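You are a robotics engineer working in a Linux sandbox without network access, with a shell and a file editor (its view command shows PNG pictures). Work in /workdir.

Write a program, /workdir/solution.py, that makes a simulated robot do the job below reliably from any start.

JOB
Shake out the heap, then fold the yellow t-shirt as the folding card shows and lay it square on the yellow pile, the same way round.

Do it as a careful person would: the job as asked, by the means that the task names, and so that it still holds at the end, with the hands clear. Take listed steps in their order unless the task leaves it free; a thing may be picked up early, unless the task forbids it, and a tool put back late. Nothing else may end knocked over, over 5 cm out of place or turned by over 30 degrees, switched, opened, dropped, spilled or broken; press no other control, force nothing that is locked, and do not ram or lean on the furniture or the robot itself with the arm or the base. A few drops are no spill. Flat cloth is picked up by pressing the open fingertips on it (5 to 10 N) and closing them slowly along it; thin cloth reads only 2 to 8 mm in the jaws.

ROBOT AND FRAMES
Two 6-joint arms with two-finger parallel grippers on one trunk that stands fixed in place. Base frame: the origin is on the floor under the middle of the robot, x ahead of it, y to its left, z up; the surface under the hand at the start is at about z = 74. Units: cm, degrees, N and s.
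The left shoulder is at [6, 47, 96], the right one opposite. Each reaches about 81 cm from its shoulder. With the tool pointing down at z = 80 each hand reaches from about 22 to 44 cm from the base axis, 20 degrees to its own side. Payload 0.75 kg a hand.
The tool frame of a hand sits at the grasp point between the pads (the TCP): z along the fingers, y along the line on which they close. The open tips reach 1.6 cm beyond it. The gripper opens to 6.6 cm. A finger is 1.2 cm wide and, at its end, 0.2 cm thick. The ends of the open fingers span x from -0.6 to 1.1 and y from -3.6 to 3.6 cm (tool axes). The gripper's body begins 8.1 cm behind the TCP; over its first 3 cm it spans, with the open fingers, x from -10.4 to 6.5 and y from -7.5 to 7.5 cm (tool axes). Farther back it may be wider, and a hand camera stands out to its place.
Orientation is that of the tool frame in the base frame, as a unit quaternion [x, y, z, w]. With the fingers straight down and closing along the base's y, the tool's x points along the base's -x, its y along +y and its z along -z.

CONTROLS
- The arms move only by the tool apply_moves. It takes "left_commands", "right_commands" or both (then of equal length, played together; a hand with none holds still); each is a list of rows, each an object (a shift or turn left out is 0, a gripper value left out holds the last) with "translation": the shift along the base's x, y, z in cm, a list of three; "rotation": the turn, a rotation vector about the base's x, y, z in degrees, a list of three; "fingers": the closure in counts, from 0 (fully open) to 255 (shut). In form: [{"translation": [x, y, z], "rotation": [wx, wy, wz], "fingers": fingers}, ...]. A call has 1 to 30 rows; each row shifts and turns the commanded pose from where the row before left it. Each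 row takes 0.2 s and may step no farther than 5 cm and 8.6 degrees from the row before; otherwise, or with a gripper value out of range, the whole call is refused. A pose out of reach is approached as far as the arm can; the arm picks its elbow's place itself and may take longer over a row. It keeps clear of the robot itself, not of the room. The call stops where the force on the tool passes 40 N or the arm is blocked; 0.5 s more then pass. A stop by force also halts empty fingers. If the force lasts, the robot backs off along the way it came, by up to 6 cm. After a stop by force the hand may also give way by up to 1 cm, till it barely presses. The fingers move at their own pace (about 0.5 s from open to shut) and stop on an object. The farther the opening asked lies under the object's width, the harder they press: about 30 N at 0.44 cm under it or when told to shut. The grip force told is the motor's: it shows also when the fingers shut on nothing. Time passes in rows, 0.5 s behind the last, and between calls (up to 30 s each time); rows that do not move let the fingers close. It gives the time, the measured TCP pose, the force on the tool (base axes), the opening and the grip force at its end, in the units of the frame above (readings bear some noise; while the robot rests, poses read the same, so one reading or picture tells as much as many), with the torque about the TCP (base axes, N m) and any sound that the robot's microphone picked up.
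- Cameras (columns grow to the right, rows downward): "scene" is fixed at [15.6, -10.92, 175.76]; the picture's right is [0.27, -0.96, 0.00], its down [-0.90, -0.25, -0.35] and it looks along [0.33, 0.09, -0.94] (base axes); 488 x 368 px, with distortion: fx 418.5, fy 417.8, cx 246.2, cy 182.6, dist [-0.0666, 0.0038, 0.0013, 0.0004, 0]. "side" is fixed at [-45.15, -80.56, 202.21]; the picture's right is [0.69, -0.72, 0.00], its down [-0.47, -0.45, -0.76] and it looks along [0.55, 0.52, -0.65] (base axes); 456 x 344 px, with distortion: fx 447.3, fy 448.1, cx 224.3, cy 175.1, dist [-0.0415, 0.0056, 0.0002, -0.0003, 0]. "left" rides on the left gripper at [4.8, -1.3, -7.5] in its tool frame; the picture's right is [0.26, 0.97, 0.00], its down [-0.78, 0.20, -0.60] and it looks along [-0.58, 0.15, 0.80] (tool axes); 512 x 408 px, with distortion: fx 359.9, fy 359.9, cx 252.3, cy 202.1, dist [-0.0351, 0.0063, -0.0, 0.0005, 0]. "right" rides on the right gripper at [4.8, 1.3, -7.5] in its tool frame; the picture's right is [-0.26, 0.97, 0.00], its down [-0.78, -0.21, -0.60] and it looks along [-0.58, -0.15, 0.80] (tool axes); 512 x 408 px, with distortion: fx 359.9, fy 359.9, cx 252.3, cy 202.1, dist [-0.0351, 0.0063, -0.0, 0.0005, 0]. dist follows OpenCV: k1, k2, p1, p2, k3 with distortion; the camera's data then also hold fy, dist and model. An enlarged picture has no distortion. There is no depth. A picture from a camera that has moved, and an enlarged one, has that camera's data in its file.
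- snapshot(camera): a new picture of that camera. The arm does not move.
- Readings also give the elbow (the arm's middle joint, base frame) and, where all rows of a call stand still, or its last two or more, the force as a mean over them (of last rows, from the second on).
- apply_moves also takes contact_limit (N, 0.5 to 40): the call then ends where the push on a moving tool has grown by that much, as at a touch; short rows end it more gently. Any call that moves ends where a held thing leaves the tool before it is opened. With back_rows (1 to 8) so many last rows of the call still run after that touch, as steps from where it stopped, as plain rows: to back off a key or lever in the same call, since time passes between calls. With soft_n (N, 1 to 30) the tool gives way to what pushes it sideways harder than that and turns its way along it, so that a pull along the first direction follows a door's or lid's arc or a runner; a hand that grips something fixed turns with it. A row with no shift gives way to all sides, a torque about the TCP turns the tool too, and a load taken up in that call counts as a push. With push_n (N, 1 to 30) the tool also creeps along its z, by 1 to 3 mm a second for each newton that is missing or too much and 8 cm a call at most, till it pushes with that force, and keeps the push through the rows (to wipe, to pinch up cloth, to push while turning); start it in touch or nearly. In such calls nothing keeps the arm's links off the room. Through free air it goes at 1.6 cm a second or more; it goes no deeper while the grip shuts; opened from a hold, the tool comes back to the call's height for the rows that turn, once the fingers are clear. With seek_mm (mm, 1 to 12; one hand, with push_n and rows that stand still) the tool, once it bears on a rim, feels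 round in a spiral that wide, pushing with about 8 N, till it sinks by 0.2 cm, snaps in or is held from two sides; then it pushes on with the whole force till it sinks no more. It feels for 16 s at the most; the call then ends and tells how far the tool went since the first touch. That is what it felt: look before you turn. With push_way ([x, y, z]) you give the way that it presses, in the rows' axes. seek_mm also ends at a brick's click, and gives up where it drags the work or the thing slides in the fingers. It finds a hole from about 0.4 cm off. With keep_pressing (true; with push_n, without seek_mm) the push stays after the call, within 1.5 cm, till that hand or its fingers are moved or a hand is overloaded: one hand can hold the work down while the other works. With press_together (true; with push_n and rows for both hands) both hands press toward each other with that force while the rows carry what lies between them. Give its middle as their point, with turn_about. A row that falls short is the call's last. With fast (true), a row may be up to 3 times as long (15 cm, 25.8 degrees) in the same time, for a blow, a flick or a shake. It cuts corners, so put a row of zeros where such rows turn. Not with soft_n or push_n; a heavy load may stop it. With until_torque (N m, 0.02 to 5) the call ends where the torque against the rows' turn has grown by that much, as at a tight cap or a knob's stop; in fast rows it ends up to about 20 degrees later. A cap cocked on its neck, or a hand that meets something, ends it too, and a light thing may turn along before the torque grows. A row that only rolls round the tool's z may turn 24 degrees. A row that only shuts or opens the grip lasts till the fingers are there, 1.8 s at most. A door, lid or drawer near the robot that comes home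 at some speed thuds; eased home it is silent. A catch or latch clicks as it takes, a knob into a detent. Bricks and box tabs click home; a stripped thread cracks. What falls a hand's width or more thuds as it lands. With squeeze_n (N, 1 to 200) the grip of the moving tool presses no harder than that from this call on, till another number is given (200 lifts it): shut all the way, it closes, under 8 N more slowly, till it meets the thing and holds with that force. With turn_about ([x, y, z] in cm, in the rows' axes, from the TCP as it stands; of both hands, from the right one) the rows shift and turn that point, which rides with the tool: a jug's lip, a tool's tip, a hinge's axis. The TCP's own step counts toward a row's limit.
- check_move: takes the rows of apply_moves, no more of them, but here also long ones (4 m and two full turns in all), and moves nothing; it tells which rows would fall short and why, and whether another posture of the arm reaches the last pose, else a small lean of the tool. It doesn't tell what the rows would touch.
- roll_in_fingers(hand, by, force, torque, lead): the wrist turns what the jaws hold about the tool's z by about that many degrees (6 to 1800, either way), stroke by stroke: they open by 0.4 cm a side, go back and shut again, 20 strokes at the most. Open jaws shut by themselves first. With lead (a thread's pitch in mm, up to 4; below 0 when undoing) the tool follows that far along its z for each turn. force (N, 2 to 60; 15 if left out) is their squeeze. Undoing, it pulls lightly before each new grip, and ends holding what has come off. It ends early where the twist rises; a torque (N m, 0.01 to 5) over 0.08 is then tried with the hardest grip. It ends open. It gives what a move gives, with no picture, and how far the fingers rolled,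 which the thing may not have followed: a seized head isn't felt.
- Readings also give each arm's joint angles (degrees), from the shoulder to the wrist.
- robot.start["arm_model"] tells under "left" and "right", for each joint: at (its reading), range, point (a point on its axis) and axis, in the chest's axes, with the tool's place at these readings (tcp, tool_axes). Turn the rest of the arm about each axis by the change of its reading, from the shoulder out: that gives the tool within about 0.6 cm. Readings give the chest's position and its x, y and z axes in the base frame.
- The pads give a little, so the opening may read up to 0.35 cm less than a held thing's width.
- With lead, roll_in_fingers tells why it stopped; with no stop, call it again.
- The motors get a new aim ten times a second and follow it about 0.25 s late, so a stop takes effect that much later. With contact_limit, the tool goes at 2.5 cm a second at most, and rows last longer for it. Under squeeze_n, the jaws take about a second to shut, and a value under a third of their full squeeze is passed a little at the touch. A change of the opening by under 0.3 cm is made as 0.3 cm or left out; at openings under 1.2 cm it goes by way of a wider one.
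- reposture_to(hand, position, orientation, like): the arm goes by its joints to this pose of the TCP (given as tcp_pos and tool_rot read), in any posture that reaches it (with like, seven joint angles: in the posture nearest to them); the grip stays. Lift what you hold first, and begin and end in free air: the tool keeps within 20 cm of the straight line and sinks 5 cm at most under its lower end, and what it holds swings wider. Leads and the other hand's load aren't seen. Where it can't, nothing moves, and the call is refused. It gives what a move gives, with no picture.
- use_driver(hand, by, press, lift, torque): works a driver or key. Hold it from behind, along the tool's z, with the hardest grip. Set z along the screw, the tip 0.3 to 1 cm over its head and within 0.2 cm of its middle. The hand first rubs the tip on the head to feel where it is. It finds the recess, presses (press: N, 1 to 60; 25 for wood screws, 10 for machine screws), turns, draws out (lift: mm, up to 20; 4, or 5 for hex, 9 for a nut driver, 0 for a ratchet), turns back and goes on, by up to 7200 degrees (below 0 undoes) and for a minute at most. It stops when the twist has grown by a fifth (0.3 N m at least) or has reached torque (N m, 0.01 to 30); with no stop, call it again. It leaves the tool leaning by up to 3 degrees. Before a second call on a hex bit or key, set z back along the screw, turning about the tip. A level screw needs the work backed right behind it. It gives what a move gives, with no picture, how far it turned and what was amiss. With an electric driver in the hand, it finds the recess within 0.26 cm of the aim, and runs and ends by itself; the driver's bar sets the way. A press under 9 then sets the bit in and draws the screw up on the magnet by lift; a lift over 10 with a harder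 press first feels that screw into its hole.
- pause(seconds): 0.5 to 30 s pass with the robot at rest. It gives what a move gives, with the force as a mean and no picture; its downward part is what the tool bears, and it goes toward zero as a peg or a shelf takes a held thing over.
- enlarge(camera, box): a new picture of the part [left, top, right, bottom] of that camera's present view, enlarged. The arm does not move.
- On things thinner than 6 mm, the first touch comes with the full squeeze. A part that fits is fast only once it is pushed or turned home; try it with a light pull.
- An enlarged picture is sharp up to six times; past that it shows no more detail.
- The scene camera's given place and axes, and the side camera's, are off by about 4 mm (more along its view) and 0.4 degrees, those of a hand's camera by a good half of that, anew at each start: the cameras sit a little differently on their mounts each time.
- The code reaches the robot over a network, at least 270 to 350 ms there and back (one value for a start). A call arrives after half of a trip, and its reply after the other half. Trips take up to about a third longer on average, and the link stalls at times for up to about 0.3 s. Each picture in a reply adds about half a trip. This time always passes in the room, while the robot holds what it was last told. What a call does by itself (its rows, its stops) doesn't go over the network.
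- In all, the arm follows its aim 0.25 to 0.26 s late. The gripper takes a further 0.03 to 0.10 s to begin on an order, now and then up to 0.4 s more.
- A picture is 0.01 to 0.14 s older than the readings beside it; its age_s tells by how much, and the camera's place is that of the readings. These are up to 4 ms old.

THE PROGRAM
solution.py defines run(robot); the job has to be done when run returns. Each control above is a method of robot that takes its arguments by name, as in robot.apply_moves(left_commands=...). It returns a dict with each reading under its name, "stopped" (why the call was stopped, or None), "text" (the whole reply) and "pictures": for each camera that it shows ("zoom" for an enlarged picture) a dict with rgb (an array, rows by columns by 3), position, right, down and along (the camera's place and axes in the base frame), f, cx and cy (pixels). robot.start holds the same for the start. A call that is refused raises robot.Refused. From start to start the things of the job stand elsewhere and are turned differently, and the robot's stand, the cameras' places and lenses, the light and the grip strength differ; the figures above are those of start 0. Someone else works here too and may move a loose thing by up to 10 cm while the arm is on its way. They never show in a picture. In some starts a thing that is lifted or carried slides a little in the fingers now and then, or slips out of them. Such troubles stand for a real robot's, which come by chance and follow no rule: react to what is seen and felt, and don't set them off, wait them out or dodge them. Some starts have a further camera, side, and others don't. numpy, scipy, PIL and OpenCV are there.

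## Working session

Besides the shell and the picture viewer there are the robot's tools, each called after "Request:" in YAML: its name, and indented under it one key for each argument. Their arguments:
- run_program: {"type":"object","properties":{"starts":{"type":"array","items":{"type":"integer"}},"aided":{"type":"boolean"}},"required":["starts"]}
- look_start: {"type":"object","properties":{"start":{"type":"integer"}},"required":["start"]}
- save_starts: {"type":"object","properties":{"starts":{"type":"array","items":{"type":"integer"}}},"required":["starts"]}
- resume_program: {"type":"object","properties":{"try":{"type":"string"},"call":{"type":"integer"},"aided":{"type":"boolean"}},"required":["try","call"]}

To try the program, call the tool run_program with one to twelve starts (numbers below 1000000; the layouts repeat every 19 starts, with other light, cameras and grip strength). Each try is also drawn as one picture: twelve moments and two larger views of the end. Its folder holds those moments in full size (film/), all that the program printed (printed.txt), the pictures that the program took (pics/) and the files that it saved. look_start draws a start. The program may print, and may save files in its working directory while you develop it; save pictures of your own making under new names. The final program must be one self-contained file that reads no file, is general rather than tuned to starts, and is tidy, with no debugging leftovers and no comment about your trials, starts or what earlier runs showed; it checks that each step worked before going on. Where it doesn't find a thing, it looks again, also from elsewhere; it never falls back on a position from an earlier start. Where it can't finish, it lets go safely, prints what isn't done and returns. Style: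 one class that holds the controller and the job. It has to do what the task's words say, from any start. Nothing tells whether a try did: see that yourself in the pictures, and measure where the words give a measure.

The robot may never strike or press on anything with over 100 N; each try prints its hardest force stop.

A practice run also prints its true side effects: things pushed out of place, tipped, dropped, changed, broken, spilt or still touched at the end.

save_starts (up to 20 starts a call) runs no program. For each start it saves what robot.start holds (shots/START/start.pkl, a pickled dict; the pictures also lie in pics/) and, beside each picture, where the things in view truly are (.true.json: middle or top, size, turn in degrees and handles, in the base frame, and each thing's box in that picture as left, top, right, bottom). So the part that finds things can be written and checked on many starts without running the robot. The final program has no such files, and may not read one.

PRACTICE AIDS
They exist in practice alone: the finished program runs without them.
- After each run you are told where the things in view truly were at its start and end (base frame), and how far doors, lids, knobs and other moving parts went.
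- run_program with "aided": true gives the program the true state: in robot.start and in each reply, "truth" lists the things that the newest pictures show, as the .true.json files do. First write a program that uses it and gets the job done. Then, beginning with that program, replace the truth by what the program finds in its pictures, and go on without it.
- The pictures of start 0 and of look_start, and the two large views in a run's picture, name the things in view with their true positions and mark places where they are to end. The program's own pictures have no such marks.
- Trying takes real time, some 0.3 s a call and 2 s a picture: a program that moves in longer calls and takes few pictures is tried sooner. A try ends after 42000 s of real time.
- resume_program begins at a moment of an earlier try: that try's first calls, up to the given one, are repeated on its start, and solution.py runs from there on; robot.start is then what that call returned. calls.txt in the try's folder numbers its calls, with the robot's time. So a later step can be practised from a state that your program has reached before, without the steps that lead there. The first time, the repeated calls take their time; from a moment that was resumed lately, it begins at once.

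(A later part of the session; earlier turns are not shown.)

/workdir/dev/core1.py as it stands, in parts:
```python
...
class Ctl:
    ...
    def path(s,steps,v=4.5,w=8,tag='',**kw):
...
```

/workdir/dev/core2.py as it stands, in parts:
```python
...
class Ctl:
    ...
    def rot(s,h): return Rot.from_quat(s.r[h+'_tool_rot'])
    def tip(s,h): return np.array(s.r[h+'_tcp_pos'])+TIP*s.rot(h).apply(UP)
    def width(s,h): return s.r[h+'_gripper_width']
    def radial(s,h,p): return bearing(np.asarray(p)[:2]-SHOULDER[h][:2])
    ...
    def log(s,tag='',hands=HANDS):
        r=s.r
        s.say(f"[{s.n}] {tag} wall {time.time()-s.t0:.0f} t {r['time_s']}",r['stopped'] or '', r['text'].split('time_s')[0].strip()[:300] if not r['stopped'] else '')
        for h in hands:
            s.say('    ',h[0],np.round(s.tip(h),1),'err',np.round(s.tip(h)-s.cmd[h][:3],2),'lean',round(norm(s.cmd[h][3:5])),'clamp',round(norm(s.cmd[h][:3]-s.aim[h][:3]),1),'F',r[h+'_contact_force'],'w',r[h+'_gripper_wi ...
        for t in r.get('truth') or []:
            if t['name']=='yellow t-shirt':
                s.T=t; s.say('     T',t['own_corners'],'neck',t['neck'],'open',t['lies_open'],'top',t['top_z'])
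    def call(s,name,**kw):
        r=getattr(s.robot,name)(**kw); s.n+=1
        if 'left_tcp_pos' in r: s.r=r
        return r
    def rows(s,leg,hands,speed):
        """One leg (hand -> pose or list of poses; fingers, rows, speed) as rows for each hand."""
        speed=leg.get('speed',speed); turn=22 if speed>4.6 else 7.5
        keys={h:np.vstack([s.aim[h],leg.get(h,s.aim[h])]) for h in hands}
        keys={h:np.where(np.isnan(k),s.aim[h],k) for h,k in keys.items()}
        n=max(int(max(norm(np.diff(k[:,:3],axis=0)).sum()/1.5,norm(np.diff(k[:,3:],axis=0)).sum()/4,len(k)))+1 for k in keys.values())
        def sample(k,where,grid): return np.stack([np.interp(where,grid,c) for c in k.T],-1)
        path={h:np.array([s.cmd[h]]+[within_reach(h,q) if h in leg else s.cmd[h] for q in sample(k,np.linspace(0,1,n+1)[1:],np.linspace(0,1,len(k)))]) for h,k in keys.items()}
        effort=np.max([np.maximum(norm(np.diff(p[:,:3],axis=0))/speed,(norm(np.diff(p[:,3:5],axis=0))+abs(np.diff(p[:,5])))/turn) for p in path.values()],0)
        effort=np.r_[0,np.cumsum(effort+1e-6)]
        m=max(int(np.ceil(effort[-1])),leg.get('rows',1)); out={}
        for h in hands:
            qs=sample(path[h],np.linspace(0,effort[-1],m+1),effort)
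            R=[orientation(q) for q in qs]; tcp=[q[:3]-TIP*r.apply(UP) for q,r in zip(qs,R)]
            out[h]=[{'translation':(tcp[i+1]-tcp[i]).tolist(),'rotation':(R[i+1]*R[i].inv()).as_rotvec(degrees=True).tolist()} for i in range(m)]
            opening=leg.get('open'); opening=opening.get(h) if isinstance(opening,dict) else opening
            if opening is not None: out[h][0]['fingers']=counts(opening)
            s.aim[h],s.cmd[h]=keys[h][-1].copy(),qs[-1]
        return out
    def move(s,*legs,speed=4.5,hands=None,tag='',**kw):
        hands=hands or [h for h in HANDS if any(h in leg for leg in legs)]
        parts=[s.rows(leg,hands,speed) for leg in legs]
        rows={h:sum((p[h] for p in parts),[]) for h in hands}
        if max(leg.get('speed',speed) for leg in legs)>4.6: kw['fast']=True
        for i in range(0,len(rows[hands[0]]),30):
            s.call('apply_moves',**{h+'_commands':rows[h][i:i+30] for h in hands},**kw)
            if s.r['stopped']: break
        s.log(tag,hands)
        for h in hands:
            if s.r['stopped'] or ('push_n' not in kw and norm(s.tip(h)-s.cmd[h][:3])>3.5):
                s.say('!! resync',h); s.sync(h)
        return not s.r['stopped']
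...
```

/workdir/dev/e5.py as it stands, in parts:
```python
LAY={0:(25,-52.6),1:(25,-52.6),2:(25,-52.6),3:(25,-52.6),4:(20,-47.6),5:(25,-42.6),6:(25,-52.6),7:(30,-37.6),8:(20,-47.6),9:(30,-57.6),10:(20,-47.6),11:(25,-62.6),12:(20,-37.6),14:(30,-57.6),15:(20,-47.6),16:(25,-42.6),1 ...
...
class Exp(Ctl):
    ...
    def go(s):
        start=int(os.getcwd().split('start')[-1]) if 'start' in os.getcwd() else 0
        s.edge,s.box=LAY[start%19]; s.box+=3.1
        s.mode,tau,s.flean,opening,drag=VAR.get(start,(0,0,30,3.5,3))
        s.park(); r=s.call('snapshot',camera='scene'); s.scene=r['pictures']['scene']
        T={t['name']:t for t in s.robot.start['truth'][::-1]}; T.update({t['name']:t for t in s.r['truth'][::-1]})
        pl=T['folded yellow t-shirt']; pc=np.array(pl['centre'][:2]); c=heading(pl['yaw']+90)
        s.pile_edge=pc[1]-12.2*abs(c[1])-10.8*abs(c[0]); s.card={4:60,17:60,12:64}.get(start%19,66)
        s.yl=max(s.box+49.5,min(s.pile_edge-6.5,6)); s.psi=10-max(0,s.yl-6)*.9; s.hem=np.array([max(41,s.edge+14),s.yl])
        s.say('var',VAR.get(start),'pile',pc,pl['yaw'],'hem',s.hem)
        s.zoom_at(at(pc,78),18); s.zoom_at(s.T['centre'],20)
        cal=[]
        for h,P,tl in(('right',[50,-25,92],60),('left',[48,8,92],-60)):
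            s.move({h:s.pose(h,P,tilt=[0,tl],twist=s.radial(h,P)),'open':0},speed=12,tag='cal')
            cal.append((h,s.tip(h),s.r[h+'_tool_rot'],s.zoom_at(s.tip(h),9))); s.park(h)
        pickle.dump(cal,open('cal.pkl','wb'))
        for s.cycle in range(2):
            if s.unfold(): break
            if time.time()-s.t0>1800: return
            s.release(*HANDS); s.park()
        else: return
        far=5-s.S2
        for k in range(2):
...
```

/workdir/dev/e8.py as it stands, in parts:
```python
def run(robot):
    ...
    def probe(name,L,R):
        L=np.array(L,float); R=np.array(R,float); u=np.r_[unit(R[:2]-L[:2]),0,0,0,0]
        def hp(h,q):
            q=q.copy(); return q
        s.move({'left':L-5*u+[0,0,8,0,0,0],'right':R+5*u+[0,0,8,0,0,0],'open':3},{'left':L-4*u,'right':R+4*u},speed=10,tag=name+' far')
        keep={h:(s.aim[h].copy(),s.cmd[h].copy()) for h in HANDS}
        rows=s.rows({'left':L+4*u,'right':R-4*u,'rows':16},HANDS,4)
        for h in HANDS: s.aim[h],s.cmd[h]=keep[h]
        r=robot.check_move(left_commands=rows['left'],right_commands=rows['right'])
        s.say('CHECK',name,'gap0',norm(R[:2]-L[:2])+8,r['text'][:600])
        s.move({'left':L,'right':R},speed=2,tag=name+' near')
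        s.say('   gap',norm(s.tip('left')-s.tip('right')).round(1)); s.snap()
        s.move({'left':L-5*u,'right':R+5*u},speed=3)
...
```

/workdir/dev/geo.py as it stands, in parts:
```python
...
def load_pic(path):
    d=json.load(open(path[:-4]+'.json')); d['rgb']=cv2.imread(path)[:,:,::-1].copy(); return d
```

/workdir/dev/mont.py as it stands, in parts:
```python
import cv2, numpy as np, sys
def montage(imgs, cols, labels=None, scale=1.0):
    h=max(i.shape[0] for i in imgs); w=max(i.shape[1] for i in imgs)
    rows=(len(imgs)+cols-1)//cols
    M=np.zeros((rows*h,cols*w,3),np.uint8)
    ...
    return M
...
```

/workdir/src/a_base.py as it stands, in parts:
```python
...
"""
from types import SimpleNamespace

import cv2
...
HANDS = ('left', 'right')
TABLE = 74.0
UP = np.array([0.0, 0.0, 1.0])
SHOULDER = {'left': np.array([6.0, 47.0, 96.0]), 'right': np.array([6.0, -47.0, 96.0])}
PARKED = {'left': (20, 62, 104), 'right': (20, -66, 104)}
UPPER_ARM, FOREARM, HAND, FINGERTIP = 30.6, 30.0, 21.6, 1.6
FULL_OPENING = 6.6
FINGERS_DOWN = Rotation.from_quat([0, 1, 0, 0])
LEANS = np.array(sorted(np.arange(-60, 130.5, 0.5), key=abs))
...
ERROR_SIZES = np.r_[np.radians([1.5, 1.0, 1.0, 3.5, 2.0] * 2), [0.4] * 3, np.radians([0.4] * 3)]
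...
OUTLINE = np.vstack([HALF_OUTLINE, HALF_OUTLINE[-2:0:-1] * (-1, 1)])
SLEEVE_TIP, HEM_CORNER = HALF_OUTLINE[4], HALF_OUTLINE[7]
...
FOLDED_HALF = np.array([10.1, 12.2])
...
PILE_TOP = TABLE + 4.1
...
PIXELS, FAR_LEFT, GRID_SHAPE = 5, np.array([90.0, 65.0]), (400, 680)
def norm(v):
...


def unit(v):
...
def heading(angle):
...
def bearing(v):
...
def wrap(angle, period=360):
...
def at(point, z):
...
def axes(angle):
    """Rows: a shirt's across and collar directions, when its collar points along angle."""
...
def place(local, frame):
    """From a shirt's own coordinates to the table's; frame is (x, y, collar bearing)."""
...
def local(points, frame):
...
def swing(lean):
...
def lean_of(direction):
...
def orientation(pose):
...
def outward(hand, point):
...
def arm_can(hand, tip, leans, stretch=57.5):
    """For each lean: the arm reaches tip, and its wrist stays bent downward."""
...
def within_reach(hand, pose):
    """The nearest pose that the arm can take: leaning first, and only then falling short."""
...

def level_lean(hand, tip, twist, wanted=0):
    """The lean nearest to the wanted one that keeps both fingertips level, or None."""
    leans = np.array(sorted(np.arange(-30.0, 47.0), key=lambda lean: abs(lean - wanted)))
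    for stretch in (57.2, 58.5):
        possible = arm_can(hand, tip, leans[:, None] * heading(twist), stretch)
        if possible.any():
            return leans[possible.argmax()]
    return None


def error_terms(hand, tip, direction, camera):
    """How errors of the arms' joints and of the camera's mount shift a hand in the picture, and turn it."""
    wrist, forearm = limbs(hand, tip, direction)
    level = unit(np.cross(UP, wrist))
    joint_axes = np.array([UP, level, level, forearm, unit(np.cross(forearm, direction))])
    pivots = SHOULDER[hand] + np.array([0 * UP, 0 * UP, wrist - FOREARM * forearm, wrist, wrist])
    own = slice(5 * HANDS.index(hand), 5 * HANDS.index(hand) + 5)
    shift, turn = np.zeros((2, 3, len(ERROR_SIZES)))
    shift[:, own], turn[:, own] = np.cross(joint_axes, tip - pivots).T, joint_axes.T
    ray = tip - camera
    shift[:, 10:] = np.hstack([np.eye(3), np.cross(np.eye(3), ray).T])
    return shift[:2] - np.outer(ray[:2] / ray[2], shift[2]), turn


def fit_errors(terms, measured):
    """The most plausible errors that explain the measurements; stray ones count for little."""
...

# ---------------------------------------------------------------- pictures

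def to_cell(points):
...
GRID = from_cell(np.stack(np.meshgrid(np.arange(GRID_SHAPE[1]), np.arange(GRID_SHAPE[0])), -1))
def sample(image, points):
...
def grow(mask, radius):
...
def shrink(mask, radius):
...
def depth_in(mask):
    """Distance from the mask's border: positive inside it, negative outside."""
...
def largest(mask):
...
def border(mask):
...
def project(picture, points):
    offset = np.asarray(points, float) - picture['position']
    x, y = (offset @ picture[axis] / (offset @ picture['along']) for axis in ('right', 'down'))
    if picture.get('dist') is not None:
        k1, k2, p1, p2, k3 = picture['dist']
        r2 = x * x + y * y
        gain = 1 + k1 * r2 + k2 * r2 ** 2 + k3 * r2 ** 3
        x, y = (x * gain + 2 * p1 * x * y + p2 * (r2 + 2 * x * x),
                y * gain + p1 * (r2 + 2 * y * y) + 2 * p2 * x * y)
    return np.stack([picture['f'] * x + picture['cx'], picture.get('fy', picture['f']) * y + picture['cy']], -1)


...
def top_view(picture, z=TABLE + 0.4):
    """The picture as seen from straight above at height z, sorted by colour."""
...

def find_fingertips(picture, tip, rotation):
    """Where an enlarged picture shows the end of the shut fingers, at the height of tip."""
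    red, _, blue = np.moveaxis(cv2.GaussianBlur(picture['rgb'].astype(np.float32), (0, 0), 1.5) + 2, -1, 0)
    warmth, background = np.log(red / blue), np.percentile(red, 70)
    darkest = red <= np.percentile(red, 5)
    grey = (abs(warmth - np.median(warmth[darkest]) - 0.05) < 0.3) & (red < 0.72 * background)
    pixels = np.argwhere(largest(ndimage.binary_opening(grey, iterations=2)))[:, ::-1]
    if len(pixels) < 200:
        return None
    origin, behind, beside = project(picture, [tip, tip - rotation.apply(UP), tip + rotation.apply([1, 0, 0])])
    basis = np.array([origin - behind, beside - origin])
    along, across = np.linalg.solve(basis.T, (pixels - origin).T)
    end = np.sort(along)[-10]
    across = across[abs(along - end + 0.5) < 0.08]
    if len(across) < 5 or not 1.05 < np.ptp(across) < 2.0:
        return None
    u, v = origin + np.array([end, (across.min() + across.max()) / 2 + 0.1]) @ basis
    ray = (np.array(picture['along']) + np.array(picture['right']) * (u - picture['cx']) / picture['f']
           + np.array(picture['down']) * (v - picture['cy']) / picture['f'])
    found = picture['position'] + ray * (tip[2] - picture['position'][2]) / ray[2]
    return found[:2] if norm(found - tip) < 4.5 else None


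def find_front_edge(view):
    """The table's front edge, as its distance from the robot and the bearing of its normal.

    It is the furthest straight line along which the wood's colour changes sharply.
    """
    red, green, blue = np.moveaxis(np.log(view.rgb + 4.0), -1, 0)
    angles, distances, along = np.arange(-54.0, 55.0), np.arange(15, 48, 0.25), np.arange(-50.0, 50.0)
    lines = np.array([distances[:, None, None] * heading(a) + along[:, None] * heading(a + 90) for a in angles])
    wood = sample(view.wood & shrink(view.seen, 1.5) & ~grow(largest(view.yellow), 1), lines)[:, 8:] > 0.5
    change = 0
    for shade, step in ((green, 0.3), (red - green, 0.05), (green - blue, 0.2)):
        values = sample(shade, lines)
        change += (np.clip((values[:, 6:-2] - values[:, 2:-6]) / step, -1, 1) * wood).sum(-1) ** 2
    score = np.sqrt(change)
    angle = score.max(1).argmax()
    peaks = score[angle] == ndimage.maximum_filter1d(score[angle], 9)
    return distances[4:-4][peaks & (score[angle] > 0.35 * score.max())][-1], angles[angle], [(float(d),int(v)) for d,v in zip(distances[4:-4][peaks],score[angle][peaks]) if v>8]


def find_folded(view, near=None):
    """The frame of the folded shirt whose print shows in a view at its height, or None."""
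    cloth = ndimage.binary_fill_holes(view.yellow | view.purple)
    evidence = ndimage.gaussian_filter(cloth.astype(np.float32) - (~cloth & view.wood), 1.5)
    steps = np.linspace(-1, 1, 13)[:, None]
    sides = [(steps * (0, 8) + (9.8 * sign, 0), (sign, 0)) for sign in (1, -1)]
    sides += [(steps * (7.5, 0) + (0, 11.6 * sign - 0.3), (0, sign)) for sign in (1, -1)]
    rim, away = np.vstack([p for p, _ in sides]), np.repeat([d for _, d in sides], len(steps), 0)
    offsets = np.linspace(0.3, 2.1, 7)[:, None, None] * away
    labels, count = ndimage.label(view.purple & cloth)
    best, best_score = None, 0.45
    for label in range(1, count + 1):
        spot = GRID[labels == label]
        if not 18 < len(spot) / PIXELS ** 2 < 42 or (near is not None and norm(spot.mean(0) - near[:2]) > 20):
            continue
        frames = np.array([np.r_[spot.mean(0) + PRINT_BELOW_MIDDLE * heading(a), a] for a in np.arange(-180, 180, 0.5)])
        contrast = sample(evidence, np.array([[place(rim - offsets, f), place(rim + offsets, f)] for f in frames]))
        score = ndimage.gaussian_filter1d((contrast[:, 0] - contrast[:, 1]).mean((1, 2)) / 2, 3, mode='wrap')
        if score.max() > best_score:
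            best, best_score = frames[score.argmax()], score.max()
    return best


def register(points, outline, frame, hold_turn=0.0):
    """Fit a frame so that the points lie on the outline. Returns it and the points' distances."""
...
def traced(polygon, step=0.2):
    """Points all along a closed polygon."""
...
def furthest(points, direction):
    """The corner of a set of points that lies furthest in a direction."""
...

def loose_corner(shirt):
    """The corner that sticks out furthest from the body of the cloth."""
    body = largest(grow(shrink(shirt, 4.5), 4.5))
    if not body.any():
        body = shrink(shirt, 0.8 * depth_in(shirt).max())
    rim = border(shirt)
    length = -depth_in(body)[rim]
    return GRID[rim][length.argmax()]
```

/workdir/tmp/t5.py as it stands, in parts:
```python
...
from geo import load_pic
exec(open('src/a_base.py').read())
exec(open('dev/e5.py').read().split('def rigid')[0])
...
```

```bash
cd /workdir; python - <<'E'
s=open('src/a_base.py').read()
old=s[s.index('def find_front_edge'):s.index('def find_folded')]
new='''def find_front_edge(view):
    """The table's front edge, as its distance from the robot and the bearing of its normal.

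    It is the clearest straight change of colour between the robot and the cloth.
    """
    red, green, blue = np.moveaxis(np.log(view.rgb + 4.0), -1, 0)
    cloth = largest(shrink(view.yellow, 1))
    angles, distances, along = np.arange(-54.0, 55.0), np.arange(16, 48, 0.25), np.arange(-50.0, 50.0)
    lines = np.array([distances[:, None, None] * heading(a) + along[:, None] * heading(a + 90) for a in angles])
    wood = sample(view.wood & shrink(view.seen, 1.5) & ~grow(cloth, 2), lines)[:, 8:] > 0.5
    change = 0
    for shade, step in ((green, 0.3), (red - green, 0.05), (green - blue, 0.2)):
        values = sample(shade, lines)
        change += (np.clip((values[:, 6:-2] - values[:, 2:-6]) / step, -1, 1) * wood).sum(-1) ** 2
    distances = distances[4:-4]
    possible = (distances > ROBOT_FRONT) & (distances < (GRID[cloth] @ heading(angles).T).min(0, initial=40)[:, None])
    score = change * distances * possible * (change == ndimage.maximum_filter(change, (5, 9)))
    row, column = np.unravel_index(score.argmax(), score.shape)
    return distances[column], angles[row]


'''
s=s.replace(old,new)
old=s[s.index('def level_lean'):s.index('def error_terms')]
s=s.replace(old,'''def resampled(route, where, marks=None):
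    marks = np.linspace(0, 1, len(route)) if marks is None else marks
    return np.stack([np.interp(where, marks, column) for column in np.transpose(route)], -1)


def arc(start, end, height):
    """Poses from start to end along half an ellipse."""
    angle = np.linspace(0, np.pi, 13)[1:, None]
    return start + (end - start) * (1 - np.cos(angle)) / 2 + np.sin(angle) * height * RISE


''')
s=s.replace("UP = np.array([0.0, 0.0, 1.0])\n","UP, RISE = np.eye(3)[2], np.eye(6)[2]\nROBOT_FRONT = 19.4\n")
old=s[s.index('def loose_corner'):]
s=s.replace(old,'''def loose_corner(shirt):
    """The far corner of the part that sticks out furthest from the body of the cloth."""
    radius = min(5.0, 0.8 * depth_in(shirt).max())
    body = largest(grow(shrink(shirt, radius), radius))
    length = -depth_in(body) * shirt
    end = GRID.reshape(-1, 2)[length.argmax()]
    part = shirt & (length > 0.4 * length.max()) & (norm(GRID - end) < 9)
    return furthest(GRID[part], unit(end - GRID[body].mean(0)) + (0.9, 0))


def half_spans(frame):
    """How far a folded shirt reaches from its middle along the table's x and y."""
    return FOLDED_HALF @ abs(axes(frame[2]))


def after_push(frame, way, length, turn):
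    """Where a folded shirt gets to if it is pushed along the bearing way while it turns steadily."""
    return frame + np.r_[length * heading(way + turn / 2), turn]
''')
open('src/a_base.py','w').write(s)
E
cat > src/b_job.py <<'E'


class ShirtFolder:
    """The controller and the job."""

    def __init__(self, robot):
        self.robot, self.state = robot, robot.start
        self.scene = robot.start['pictures']['scene']
        self.errors = np.zeros(len(ERROR_SIZES))
        self.aim, self.sent, self.held = {}, {}, {}
        self.view = self.shirt = self.rim = self.free = self.edge = self.right_limit = None
        self.frame = self.pile = self.pile_home = None
        for hand in HANDS:
            self.resync(hand)

    # ------------------------------------------------------------ moving

    def call(self, control, **arguments):
        reply = getattr(self.robot, control)(**arguments)
        if 'left_tcp_pos' in reply:
            self.state = reply
        return reply

    def reading(self, hand):
        rotation = Rotation.from_quat(self.state[hand + '_tool_rot'])
        direction = rotation.apply(UP)
        tip, lean = self.state[hand + '_tcp_pos'] + FINGERTIP * direction, lean_of(direction)
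        twist = bearing((swing(lean).inv() * rotation).apply([-1, 0, 0]))
        return np.r_[tip, lean, outward(hand, tip) + wrap(twist - outward(hand, tip))]

    def error(self, hand, pose):
        """What a pose that the motors read lacks, to be the pose that the scene camera sees."""
        direction = swing(pose[3:5]).apply(-UP)
        shift, turn = error_terms(hand, pose[:3], direction, self.scene['position'])
        turned = Rotation.from_rotvec(turn @ self.errors).apply(direction)
        return np.r_[shift @ self.errors, 0, lean_of(turned) - pose[3:5], 0]

    def where(self, hand):
        return self.reading(hand) + self.error(hand, self.reading(hand))

    def for_motors(self, hand, pose):
        return within_reach(hand, pose - self.error(hand, within_reach(hand, pose)))

    def resync(self, hand):
        self.sent[hand], self.aim[hand] = self.reading(hand), self.where(hand)

    def made_up(self, hand):
        """The aim that makes up for how far the soft arm trails its command."""
        return self.aim[hand] + np.r_[np.clip(self.sent[hand] - self.reading(hand), -2.2, 2.2)[:3], 0, 0, 0]

    def raised(self, hands, height):
        return {hand: self.aim[hand] + height * RISE for hand in hands}

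    def carrying(self, hand, point, lean=(0, 0), twist=None):
        """A pose at point, twisted as asked or as now, as far as that is easy on the wrist."""
        twist = self.aim[hand][5] if twist is None else twist
        return np.r_[point, lean, np.clip(twist, outward(hand, point) - 95, outward(hand, point) + 95)]

    def rows(self, leg, hands, speed):
        """Rows for one leg: it may name poses for hands, an opening and a least number of rows."""
        routes = {hand: np.vstack([self.aim[hand], leg.get(hand, self.aim[hand])]) for hand in hands}
        count = max(len(route) + int(norm(np.diff(route * (3, 3, 3, 1, 1, 1), axis=0)).sum() / 6)
                    for route in routes.values())
        paths = {hand: np.array([self.sent[hand]] + [self.for_motors(hand, pose) if hand in leg else self.sent[hand]
                                                     for pose in resampled(route, np.linspace(0, 1, count)[1:])])
                 for hand, route in routes.items()}
        steps = np.diff(list(paths.values()), axis=1)
        turns = (norm(steps[..., 3:5]) + abs(steps[..., 5])) / (21 if speed > PLAIN_SPEED else 7.5)
        effort = np.r_[0, np.cumsum(np.maximum(norm(steps[..., :3]) / speed, turns).max(0) + 1e-6)]
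        marks = np.linspace(0, effort[-1], 1 + max(int(np.ceil(effort[-1])), leg.get('rows', 1)))
        rows = {}
        for hand in hands:
            poses = resampled(paths[hand], marks, effort)
            turned = Rotation.concatenate([orientation(pose) for pose in poses])
            shifts = np.diff(poses[:, :3] - FINGERTIP * turned.apply(UP), axis=0)
            rotations = (turned[1:] * turned[:-1].inv()).as_rotvec(degrees=True)
            rows[hand] = [{'translation': shift.tolist(), 'rotation': rotation.tolist()}
                          for shift, rotation in zip(shifts, rotations)]
            if 'opening' in leg:
                rows[hand][0]['fingers'] = round(255 * (1 - leg['opening'] / FULL_OPENING))
            self.aim[hand], self.sent[hand] = routes[hand][-1], poses[-1]
        return rows

    def move(self, *legs, speed=PLAIN_SPEED, **options):
        """Play legs one after another; speed is in cm a row. Raises if stopped or if a grip is lost."""
        hands = [hand for hand in HANDS if any(hand in leg for leg in legs)]
        parts = [self.rows(leg, hands, leg.get('speed', speed)) for leg in legs]
        rows = {hand + '_commands': [row for part in parts for row in part[hand]] for hand in hands}
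        if max(leg.get('speed', speed) for leg in legs) > PLAIN_SPEED:
            options['fast'] = True
        for first in range(0, len(rows[hands[0] + '_commands']), 30):
            self.call('apply_moves', **{name: some[first:first + 30] for name, some in rows.items()}, **options)
            if self.state['stopped']:
                break
        for hand in hands:
            astray = norm((self.sent[hand] - self.reading(hand))[:3]) > 3.5
            if self.state['stopped'] or (astray and hand not in self.held):
                self.resync(hand)
        for hand in [hand for hand in self.held if not self.grips(hand)]:
            del self.held[hand]
            raise RuntimeError(f'the shirt slipped from the {hand} hand')
        if self.state['stopped']:
            raise RuntimeError(f"a move was stopped ({self.state['stopped']})")

    def grips(self, hand):
        return self.state[hand + '_gripper_width'] > 0.05

    def park(self, *hands):
        hands = hands or HANDS
        self.move({hand: self.aim[hand] + max(88 - self.aim[hand][2], 0) * RISE for hand in hands},
                  {hand: np.r_[PARKED[hand], 0, 0, outward(hand, PARKED[hand])] for hand in hands}, speed=12)

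    def let_go(self, *hands):
        """Open the hands where they are, lift them off the cloth and take them out of the view."""
        for hand in hands:
            self.held.pop(hand, None)
        self.move({'opening': 3.0, 'rows': 2}, self.raised(hands, 7), speed=3)
        self.park(*hands)

    def set_down(self, *hands):
        self.move({hand: self.made_up(hand) for hand in hands})
        self.let_go(*hands)

    def shake(self, *hands):
        down, up = self.raised(hands, -12), self.raised(hands, 0)
        self.move(down, {}, up, {}, down, {}, up, {}, speed=14)

    # ------------------------------------------------------------ looking

    def snapshot(self, camera):
        return self.call('snapshot', camera=camera)['pictures'][camera]

    def look(self):
        """Find the pile, the shirt, and the part of the shirt's rim that shows against the table."""
        self.scene = self.snapshot('scene')
        self.view = view = top_view(self.scene)
        if 'left' not in self.held:
            pile = find_folded(top_view(self.scene, PILE_TOP), self.pile)
            self.pile = self.pile if pile is None else pile
        cloth = ndimage.binary_fill_holes(view.yellow | view.purple) & (GRID[..., 0] > ROBOT_FRONT)
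        hidden = grow(shrink(~(cloth | view.wood), 0.6), 1.2)
        for z in (TABLE, PILE_TOP) if self.pile is not None else ():
            camera = np.array(self.scene['position'])
            spots = camera[:2] + (GRID - camera[:2]) * (camera[2] - z) / (camera[2] - TABLE)
            cover = (abs(local(spots, self.pile)) < FOLDED_HALF + 0.8).all(-1)
            cloth, hidden = cloth & ~cover, hidden | grow(cover, 0.6)
        self.shirt = grow(largest(shrink(cloth, 0.6)), 1.0) & cloth
        self.rim = GRID[border(self.shirt) & ~hidden]

    def find_shirt(self):
        for _ in range(3):
            self.look()
            if self.shirt.sum() > 100 * PIXELS ** 2:
                return
        raise RuntimeError('the shirt is not to be seen')

    def survey(self):
        """Find the pile and the free part of the table, and learn where the hands truly are."""
        self.park()
        self.find_shirt()
        if self.pile is None:
            raise RuntimeError('the yellow pile is not to be seen')
        self.edge, turn = find_front_edge(self.view)
        if abs(turn) > 15:
            raise RuntimeError('the table does not lie in reach of both hands')
        self.free = self.view.wood | self.view.yellow | self.view.purple
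        self.right_limit = self.find_right_limit()
        self.calibrate()
        if not sample(self.view.seen, [(self.edge + 8, self.right_limit - 4), (50, self.right_limit - 4)]).all():
            for y in (-25, -40, -55):
                self.move({'right': np.r_[24, y, 102, -15, 0, 0], 'opening': 0}, {}, speed=10)
                self.free |= self.view_from_hand('right').wood & ~shrink(self.view.seen, 1)
            self.right_limit = self.find_right_limit()
            self.park('right')

    def view_from_hand(self, hand):
        picture, pose = dict(self.snapshot(hand)), self.reading(hand)
        error = self.error(hand, pose)
        turn = orientation(pose + error) * orientation(pose).inv()
        picture['position'] = pose[:3] + error[:3] + turn.apply(picture['position'] - pose[:3])
        for axis in ('right', 'down', 'along'):
            picture[axis] = turn.apply(picture[axis])
        return top_view(picture)

    def obstacles(self):
        return GRID[grow(shrink(~self.free, 1.0), 1.0) & (GRID[..., 0] > self.edge + 4)]

    def find_right_limit(self):
        x, y = self.obstacles().T
        return y[(x < 54) & (y < min(-10, GRID[self.shirt][:, 1].min() - 2))].max(initial=-65)

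    def far_limit(self, right, left):
        """Where the free table ends, ahead of the robot, between two values of y."""
        x, y = self.obstacles().T
        return x[(x > 52) & (y > right) & (y < left)].min(initial=90)

    def pile_side(self):
        return self.pile[1] - half_spans(self.pile)[1] - 0.7

    def showing_poses(self, hand):
        """Varied poses in which the scene camera sees the fingertips from the side, over the table."""
        random, camera = np.random.default_rng(0), np.array(self.scene['position'])
        side = 1 if hand == 'left' else -1
        low, high = np.array([33, -15, 88]), np.array([min(52, self.far_limit(-20, 30) - 12), 32, 92])
        backdrop = shrink(ndimage.binary_fill_holes(self.free) & (GRID[..., 0] > self.edge), 3)
        for _ in range(6000):
            tip = random.uniform(low, high) * (1, side, 1)
            lean = random.uniform(15, 55) * heading(random.uniform(0, 360))
            pose = np.r_[tip, lean, outward(hand, tip) + random.uniform(-50, 50)]
            sight = orientation(pose).inv().apply(unit(camera - tip))
            if (abs(sight[1]) > 0.7 and -0.6 < sight[0] < 0.2 and arm_can(hand, tip, lean[None])[0]
                    and sample(backdrop, camera + (tip - camera) * (camera[2] - TABLE) / (camera[2] - tip[2])) > 0.5):
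                yield pose

    def calibrate(self):
        """Fit the arms' errors to where the scene camera sees the fingertips."""
        terms, measured = [], []
        for hand in HANDS:
            wanted = len(measured) + 2 * 11
            for pose in islice(self.showing_poses(hand), 25):
                self.move({hand: pose, 'opening': 0}, {}, speed=10)
                tip, rotation = self.reading(hand)[:3], orientation(self.reading(hand))
                pixels = project(self.scene, tip + 6 * np.array([(1, 0, 0), (-1, 0, 0), (0, 1, 0), (0, -1, 0)]))
                box = np.clip([pixels.min(0), pixels.max(0)], 0, self.scene['rgb'].shape[1::-1]).astype(int)
                picture = self.call('enlarge', camera='scene', box=box.ravel().tolist())['pictures']['zoom']
                seen = find_fingertips(picture, tip, rotation)
                if seen is not None:
                    terms.extend(error_terms(hand, tip, rotation.apply(UP), self.scene['position'])[0])
                    measured.extend(seen - tip[:2])
                if len(measured) == wanted:
                    break
            self.park(hand)
        if measured:
            self.errors = fit_errors(terms, measured)
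        for hand in HANDS:
            self.aim[hand] = self.sent[hand] + self.error(hand, self.sent[hand])

    # ------------------------------------------------------------ gripping cloth

    def plan_pinch(self, hand, corner, deeper=0.0, closing=None, opening=3.5, margin=0.6, inset=1.2):
        """The pose nearest to a corner with both fingertips level on the cloth, or None.

        closing is the bearing along which the fingers should close; margin and inset are
        how far inside the rim the fingertips and the middle between them must be.
        """
        depth, leans = depth_in(self.shirt) - deeper, np.arange(-10, 47, 2.0)
        spots = GRID[(norm(GRID - corner) < 5.5 + 2 * deeper) & (depth >= inset)][::3]
        error = self.error(hand, within_reach(hand, np.r_[corner, TABLE, 0, 0, 0]))[:3]
        best, least = None, np.inf
        for turn in np.arange(-100, 101, 5.0):
            twist = outward(hand, corner) + turn
            jaw = heading(twist + 90) * opening / 2
            fit = spots[np.minimum(sample(depth, spots + jaw), sample(depth, spots - jaw)) >= margin]
            tips = np.column_stack([fit, np.full(len(fit), TABLE)])
            askew = 0 if closing is None else abs(wrap(twist + 90 - closing, 180))
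            cost = norm(fit - corner)[:, None] + 0.015 * abs(leans) + 0.005 * abs(turn) + 0.05 * askew
            cost[~arm_can(hand, tips[:, None] - error, leans[:, None] * heading(twist), 58.2)] = np.inf
            if cost.min(initial=np.inf) < least:
                spot, lean = np.unravel_index(cost.argmin(), cost.shape)
                best, least = np.r_[tips[spot], leans[lean] * heading(twist), twist], cost.min()
        return best

    def pinch(self, grips, opening, force, thickness):
        """Press the open fingertips on the cloth and close them along it."""
        def above(height):
            return {hand: grip + height * RISE for hand, grip in grips.items()}

        self.move({**above(12), 'opening': opening, 'speed': 12}, {}, {**above(1.8 + thickness), 'speed': 3.5})
        self.move({hand: self.made_up(hand) - 0.9 * RISE for hand in grips}, {'rows': 3}, {'opening': 0},
                  push_n=force, push_way=[0, 0, -1], squeeze_n=60)
        for hand in grips:
            self.sent[hand][2] = self.aim[hand][2] = self.reading(hand)[2] - 0.6

    def take(self, find_corners, opening=3.5, force=6, thickness=0.0, **manner):
        """Pinch the corners that are found for the hands; after a miss, look again and reach further in."""
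        for attempt in range(4):
            corners = {hand: corner for hand, corner in find_corners().items() if hand not in self.held}
            grips = {hand: self.plan_pinch(hand, corner, 0.4 * attempt, opening=opening, **manner)
                     for hand, corner in corners.items()}
            if any(grip is None for grip in grips.values()):
                raise RuntimeError('a corner of the shirt is out of reach')
            self.pinch(grips, opening, force, thickness)
            for hand in filter(self.grips, grips):
                self.held[hand] = SimpleNamespace(inward=self.where(hand)[:2] - corners[hand], twist=grips[hand][5])
            missed = [hand for hand in grips if hand not in self.held]
            if not missed:
                return
            self.let_go(*missed)
            self.find_shirt()
        raise RuntimeError('the fingers did not catch the cloth')

    # ------------------------------------------------------------ shaking out

    def shake_out(self):
        """Go from corner to corner until the hands hold one side of the shirt, and lay it face down."""
        self.take_loose_corner()
        for _ in range(5):
            self.hang_and_trail()
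            self.take(lambda: {'left': furthest(GRID[self.shirt], (0, 1))})
            self.hang_and_drape()
            span = GRID[self.shirt][:, 1].min(), self.where('left')[1]
            self.take(lambda: {'right': furthest(GRID[self.shirt], heading(35))})
            sleeve_and_hem = self.where('right')[1] > np.average(span, weights=(0.55, 0.45))
            if sleeve_and_hem and self.lay_face_down():
                return
            if len(self.held) < 2:
                break
            self.move({'left': self.carrying('left', at(self.aim['left'] + (6, 0, 0, 0, 0, 0), TABLE + 2))})
            self.let_go('left')
        raise RuntimeError('the shirt did not come to lie open')

    def take_loose_corner(self):
        self.find_shirt()
        corner = loose_corner(self.shirt)
        grip = self.plan_pinch('right', corner)
        if grip is None or norm(grip[:2] - corner) > 3.3:
            self.take(lambda: {'left': loose_corner(self.shirt)})
            x = max(38, self.edge + 12)
            route = [(x, 5, 112), (x, -14, 112), (x, -14, 94)]
            self.move({**self.raised(['left'], 8), 'speed': 4}, *({'left': self.carrying('left', p)} for p in route),
                      {'left': self.carrying('left', (x, 3, TABLE + 2)), 'speed': 4}, speed=7)
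            self.let_go('left')
            self.find_shirt()
            self.take(lambda: {'right': furthest(GRID[self.shirt], (0, 1))})
        else:
            self.take(lambda: {'right': loose_corner(self.shirt)})

    def hang_and_trail(self):
        """Shake the shirt by one corner, then trail it over the table so that its lowest corner lies free."""
        x, first = max(40, self.edge + 14), min(self.pile_side() - 4, 10)
        last = max(first - 50, self.right_limit + 3)
        self.move({**self.raised(['right'], 8), 'speed': 4}, {'right': self.carrying('right', (41, -15, 142))}, speed=10)
        self.shake('right')
        self.move({'right': self.carrying('right', (x, first, 132)), 'speed': 7}, {},
                  {'right': self.carrying('right', (x, first, 125))},
                  {'right': self.carrying('right', (x, last, TABLE + 65 - first + last))})
        self.find_shirt()

    def hang_and_drape(self):
        """Shake the shirt by two opposite corners and drape it so that a third lies free."""
        gap = np.clip(norm((self.where('left') - self.where('right'))[:3]) + 6, 30, 49.5)
        y = min(self.pile_side() - 3, max(8, self.right_limit + 55))

        def both(x, z, slack=0):
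            return {'left': self.carrying('left', (x, y, z)), 'right': self.carrying('right', (x, y - gap + slack, z))}

        self.move({**self.raised(['left'], 6), 'speed': 3}, both(44, 100), both(46, 124), speed=8)
        self.shake(*HANDS)
        self.move(both(min(62, self.far_limit(y - gap + 10, y + 5) - 4), 109), both(self.edge + 4, 90),
                  both(self.edge + 3, TABLE + 3, 2))
        self.let_go('right')
        self.find_shirt()

    def lying_place(self):
        """The frame in which the flat shirt fits between the things on the table, its collar to the right."""
        y = max(self.right_limit + 49.5, min(self.pile_side() - 6, 6))
        in_reach = SHOULDER['right'][0] + np.sqrt(max(72.5 ** 2 - (y - 1 - SHOULDER['right'][1]) ** 2, 0)) - 8.5
        x = max(self.edge + 12, min(40, in_reach, self.far_limit(y - 8, y + 4) - 22))
        return np.array([x, y + HEM_CORNER[1], -90.0])

    def lay_face_down(self):
        """Lay the shirt flat by one side, and by the other if that leaves it face up."""
        for _ in range(2):
            self.lay_flat()
            self.find_shirt()
            if not self.lies_open():
                return False
            if (self.view.purple & self.shirt).sum() < 8 * PIXELS ** 2:
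                return True
            self.let_go(*HANDS)
            self.find_shirt()
            self.take(self.far_corners)
        return False

    def lay_flat(self):
        """Shake the shirt by a sleeve and a hem corner, and unroll it on the table toward the robot."""
        self.frame = frame = self.lying_place()
        ends = {'left': place((-14.7, -34.8), frame), 'right': place((-23.8, -0.2), frame)}
        gap, way = norm(ends['left'] - ends['right']), heading(frame[2] - 90 - self.SLANT)
        first, last = way @ place(SLEEVE_TIP, frame), way @ ends['right']
        ahead = min(61, self.far_limit(ends['left'][1] - 14, ends['left'][1] + 2) - 3)
        twists = self.lay_twists()

        def stage(contact, lift=0.0, back=0.0):
            points = {}
            for hand in HANDS:
                hanging = max(way @ ends[hand] - contact, 0)
                drag = self.DRAG * (last - contact) / (last - first)
                points[hand] = at(ends[hand] - way * (hanging + drag - back), TABLE + 1.5 + hanging + lift)
            left, right = points['left'], points['right']
            left[0] = min(left[0], ahead)
            right += max(ROBOT_FRONT + 1.5 - right[0], 0) * np.array([1, 0, 1.5])
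            left, right = (within_reach(hand, np.r_[points[hand], 0, 0, 0])[:3] for hand in HANDS)
            right[1] = left[1] - np.sqrt(max(gap ** 2 - (right - left)[0] ** 2 - (right - left)[2] ** 2, 400))
            return {hand: self.carrying(hand, point, twist=twists[hand]) for hand, point in zip(HANDS, (left, right))}

        self.move(self.raised(HANDS, 5), stage(first, 13, 24), speed=7)
        self.shake(*HANDS)
        stages = [stage(contact) for contact in np.linspace(first, last, 25)]
        self.move(stage(first, 2), {'rows': 2}, {hand: [poses[hand] for poses in stages] for hand in HANDS}, speed=4)

    SLANT, DRAG, POINTING = 10, 5, (None, None)

    def lay_twists(self):
        return {hand: None if way is None else self.held[hand].twist + wrap(way - bearing(-self.held[hand].inward))
                for hand, way in zip(HANDS, self.POINTING)}

    def fit(self, near=-SLEEVE_TIP[0], anchors=()):
        """Fit the frame to the shirt's rim, above all at its collar end. Returns the rim's distances."""
        outline = traced(np.maximum(OUTLINE, (near, -np.inf)))
        self.frame, distances = register(self.rim, outline, self.frame)
        return distances

    def far_corners(self):
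        own = local(GRID[self.shirt], self.frame)
        return {'left': place(furthest(own[own[:, 1] < -20], (1, -1)), self.frame),
                'right': place(furthest(own, (1, 0.1)), self.frame)}

    def lies_open(self):
        distances = self.fit()
        corners = {hand: local(corner, self.frame) for hand, corner in self.far_corners().items()}
        return (np.mean(distances < 2) > 0.55 and norm(corners['left'] - HEM_CORNER) < 14
                and norm(corners['right'] - SLEEVE_TIP) < 9)

    # ------------------------------------------------------------ folding

    def edge_at(self, side, low, high):
        """Where the cloth ends on one side of the frame's middle line, between two places along it."""
        own = local(GRID[self.shirt], self.frame)
        return side * np.median([(side * own[abs(own[:, 1] - v) < 0.3, 0]).max(initial=0)
                                 for v in np.linspace(low, high, 9)])

    def fold_over(self, side, reaches, lines, places, lean):
        """Fold a side in along lines that lie so far from the middle; the grips lie reaches from it."""
        across, routes = side * axes(self.frame[2])[0], {}
        for hand in HANDS:
            end = place((side * (2 * lines[hand] - reaches[hand] + self.LOOP), places[hand]), self.frame)
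            routes[hand] = arc(self.aim[hand], self.carrying(hand, at(end, TABLE + self.DROP), lean * across),
                               0.55 * (reaches[hand] - lines[hand]) + 1)
        self.move(routes, speed=3)
        self.set_down(*HANDS)
        self.find_shirt()

    LOOP, DROP, NEAR_LEAN, FAR_LEAN = 0.5, 2.0, 15, 35
    SIDE_PINCH, HEM_PINCH, EDGE_PINCH = ({'closing': 90},) * 3

    def fold_near_side(self):
        own = {hand: local(self.where(hand), self.frame) for hand in HANDS}
        slope = max(self.where('right')[2] - TABLE - 1.5, 0) / 1.5
        reaches = {'left': np.clip(-own['left'][0], 13.5, 15.5), 'right': np.clip(slope - own['right'][0], 22.5, 25)}
        places = {'left': own['left'][1], 'right': own['right'][1]}
        self.fold_over(-1, reaches, dict.fromkeys(HANDS, FOLDED_HALF[0]), places, self.NEAR_LEAN)
        self.fit(-FOLDED_HALF[0])

    def fold_far_side(self):
        near = {'left': self.edge_at(-1, -32, -22), 'right': self.edge_at(-1, -6, 6)}
        if not all(7 < -edge < 13.5 for edge in near.values()):
            raise RuntimeError('the first side did not stay folded in')
        self.take(self.far_corners, **self.SIDE_PINCH)
        own = {hand: corner + axes(self.frame[2]) @ self.held[hand].inward
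               for hand, corner in zip(HANDS, (HEM_CORNER, SLEEVE_TIP))}
        self.move(self.raised(HANDS, 1.5),
                  {hand: np.r_[place(own[hand], self.frame), TABLE + 1.8, self.aim[hand][3:]] for hand in HANDS}, speed=2)
        lines = {hand: np.clip(2 * FOLDED_HALF[0] + near[hand], 8.8, 11.6) for hand in HANDS}
        self.fold_over(1, {hand: own[hand][0] for hand in HANDS}, lines, {hand: own[hand][1] for hand in HANDS},
                       self.FAR_LEAN)
        for low, high in ((-32, -22), (-6, 6)):
            if abs(self.edge_at(1, low, high) - self.edge_at(-1, low, high) - 2 * FOLDED_HALF[0]) > 4:
                raise RuntimeError('the sides did not fold to the right width')

    def lower_corners(self):
        own = local(GRID[self.shirt], self.frame)
        return {'left': place(furthest(own, (-1, -1)), self.frame), 'right': place(furthest(own, (1, -1)), self.frame)}

    def ends(self):
        """Where the cloth ends toward its hem and toward its collar."""
        own = local(GRID[self.shirt], self.frame)
        strips = [own[abs(own[:, 0] - u) < 0.3, 1] for u in np.linspace(-7, 7, 15)]
        return np.median([v.min(initial=0) for v in strips]), np.percentile([v.max(initial=0) for v in strips], 85)

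    def fold_hem(self):
        """Draw the strip by its hem to where both hands reach its collar, and fold the hem up to that."""
        (hem, collar), strip = self.ends(), local(self.rim, self.frame)
        offset = sum(self.edge_at(side, -4, 6) - self.edge_at(side, hem + 3, hem + 9) for side in (1, -1)) / 2
        self.take(self.lower_corners, thickness=0.5, **self.HEM_PINCH)
        own = {hand: local(self.where(hand), self.frame) for hand in HANDS}
        goals = {hand: (u + offset, collar - self.SHORT - (v - hem)) for hand, (u, v) in own.items()}
        grips, toward_hem = {hand: self.aim[hand].copy() for hand in HANDS}, -axes(self.frame[2])[1]

        def room(hand, point, reach):
            lengths = np.arange(0, 40, 0.25)
            return lengths[norm(point + lengths[:, None] * toward_hem - SHOULDER[hand][:2]) < reach]

        needed = room('left', place(goals['left'], self.frame), 71.0).min(initial=39)
        shift = min(room('right', grips['right'][:2], 75.5).max(initial=0), max(needed - 6, 0))
        height = np.clip((needed - shift + 4.3) / 0.72, 14, 27)
        self.move({hand: grip + np.r_[0.2 * shift * toward_hem, 0.5 * height, 0, 0, 0] for hand, grip in grips.items()},
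                  {hand: grip + np.r_[shift * toward_hem, height, 0, 0, 0] for hand, grip in grips.items()}, speed=3)
        self.find_shirt()
        self.follow_collar(strip[strip[:, 1] > -8], shift + 0.72 * height - 4.3, toward_hem)
        routes = {}
        for hand, (u, v) in goals.items():
            route = [(u, v - 20, min(height, 17)), (u, v - 10, 11), (u, v - 3, 5), (u, v, self.DROP + 0.8)]
            routes[hand] = [self.carrying(hand, at(place(p[:2], self.frame), TABLE + p[2]), grips[hand][3:5])
                            for p in route]
        for step in range(4):
            routes[step] = {hand: routes[hand][step] for hand in HANDS}
        self.move(*(routes[step] for step in range(4)), speed=3.5)
        self.set_down(*HANDS)
        self.find_shirt()
        low, high = self.ends()
        if abs(high - low - 2 * FOLDED_HALF[1]) > 4:
            raise RuntimeError('the hem did not fold to the right length')

    SHORT = 1.0

    def follow_collar(self, outline, expected, way):
        """Move the frame along with the collar end, which has been drawn about so far."""
        best = -np.inf
        for guess in [self.frame + np.r_[(expected + extra) * way, 0] for extra in (0, -3, 3, -6, 6)]:
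            own = local(self.rim, guess)
            points = self.rim[(own[:, 1] > -2) & (abs(own[:, 0]) < 14)]
            if len(points) > 20:
                frame, distances = register(points, outline, guess, 30)
                score = np.exp(-(distances / 0.6) ** 2).sum()
            else:
                frame, score = guess, 0
            if score > best:
                found, best = frame, score
        self.frame = found

    # ------------------------------------------------------------ stacking

    def pusher(self, way, length, turn, overhang):
        """The hand and the poses that push the pile by a side, or None.

        overhang is how far the fingers' face may lean over the pile.
        """
        side = round(wrap(way - self.pile[2]) / 90) % 2
        lever = -130 * np.radians(turn) / length
        if abs(lever) > FOLDED_HALF[side] - 4.5:
            return None
        spots = []
        for share, gap in ((0, 3.5), (0, 0.6), (0.33, 0.6), (0.67, 0.6), (1, 0.6), (1, 3.5)):
            middle, now = after_push(self.pile, way, share * length, share * turn)[:2], way + share * turn
            spots.append(np.r_[middle - (FOLDED_HALF[1 - side] + gap) * heading(now) + lever * heading(now + 90), now])
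        if heading(way)[0] < -0.7 and spots[0][0] + 4 > self.far_limit(spots[0][1] - 5, spots[0][1] + 5):
            return None
        for tilt in range(-12, overhang + 1, 4):
            for hand, facing, lean in (('left', 180, tilt), ('right', 0, 30 - tilt)):
                turns = [wrap(now + facing - outward(hand, (x, y))) for x, y, now in spots]
                poses = [np.r_[x, y, TABLE + 1.1, lean * heading(now + facing), outward(hand, (x, y)) + turned]
                         for (x, y, now), turned in zip(spots, turns)]
                if max(np.abs(turns)) < 160 and all(arm_can(hand, p[:3], p[None, 3:5], 58.0)[0] for p in poses):
                    return hand, poses
        return None

    def slide_pile(self, shortfall, enough, overhang, keep_left_of=-np.inf):
        """Push the pile until the shortfall of its frame is small enough. Returns whether it is."""
        for _ in range(6):
            if shortfall(self.pile) <= enough:
                return True
            options = []
            for push in product(self.pile[2] + np.arange(0, 360, 90), np.arange(2, 26, 1.5), np.arange(-36, 37, 4)):
                end = after_push(self.pile, *push)
                low = end[:2] - half_spans(end)
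                if low[0] > self.edge - 1.5 and low[1] > keep_left_of and shortfall(end) < shortfall(self.pile) - 0.7:
                    options.append((shortfall(end) + 0.04 * push[1] + 0.015 * abs(push[2]), push))
            plan = next(filter(None, (self.pusher(*push, overhang) for _, push in sorted(options))), None)
            if plan is None:
                break
            hand, poses = plan
            self.move({hand: poses[0] + 14 * RISE, 'opening': FULL_OPENING, 'speed': 10}, {}, {hand: poses[0] + RISE})
            sag = (self.made_up(hand) - self.aim[hand]) * RISE
            self.move({hand: poses[0] + sag}, {hand: [pose + sag for pose in poses[1:-1]], 'speed': 1.3},
                      {hand: poses[-1] + sag})
            self.park(hand)
            self.look()
        return shortfall(self.pile) <= enough

    def stack(self):
        """Turn the folded shirt over in the air and lay it on the pile, which is drawn into reach for that."""
        def beyond_reach(pile):
            return max(norm(place((-8.5, FOLDED_HALF[1] + 2), pile) - SHOULDER['right'][:2]) - 73.5, 0)

        self.pile_home = self.pile.copy()
        if not self.slide_pile(beyond_reach, 2.5, 24, GRID[self.shirt][:, 1].max() + 1.5):
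            raise RuntimeError('the pile is out of reach of the right hand')
        fold, collar = self.ends()
        middle = sum(self.edge_at(side, fold + 2, collar - 5) for side in (1, -1)) / 2
        self.take(self.lower_corners, thickness=1.0, **self.EDGE_PINCH)
        own = {hand: local(self.where(hand), self.frame) - (middle, fold) for hand in HANDS}
        start, length = np.r_[place((middle, fold), self.frame), self.frame[2]], collar - fold
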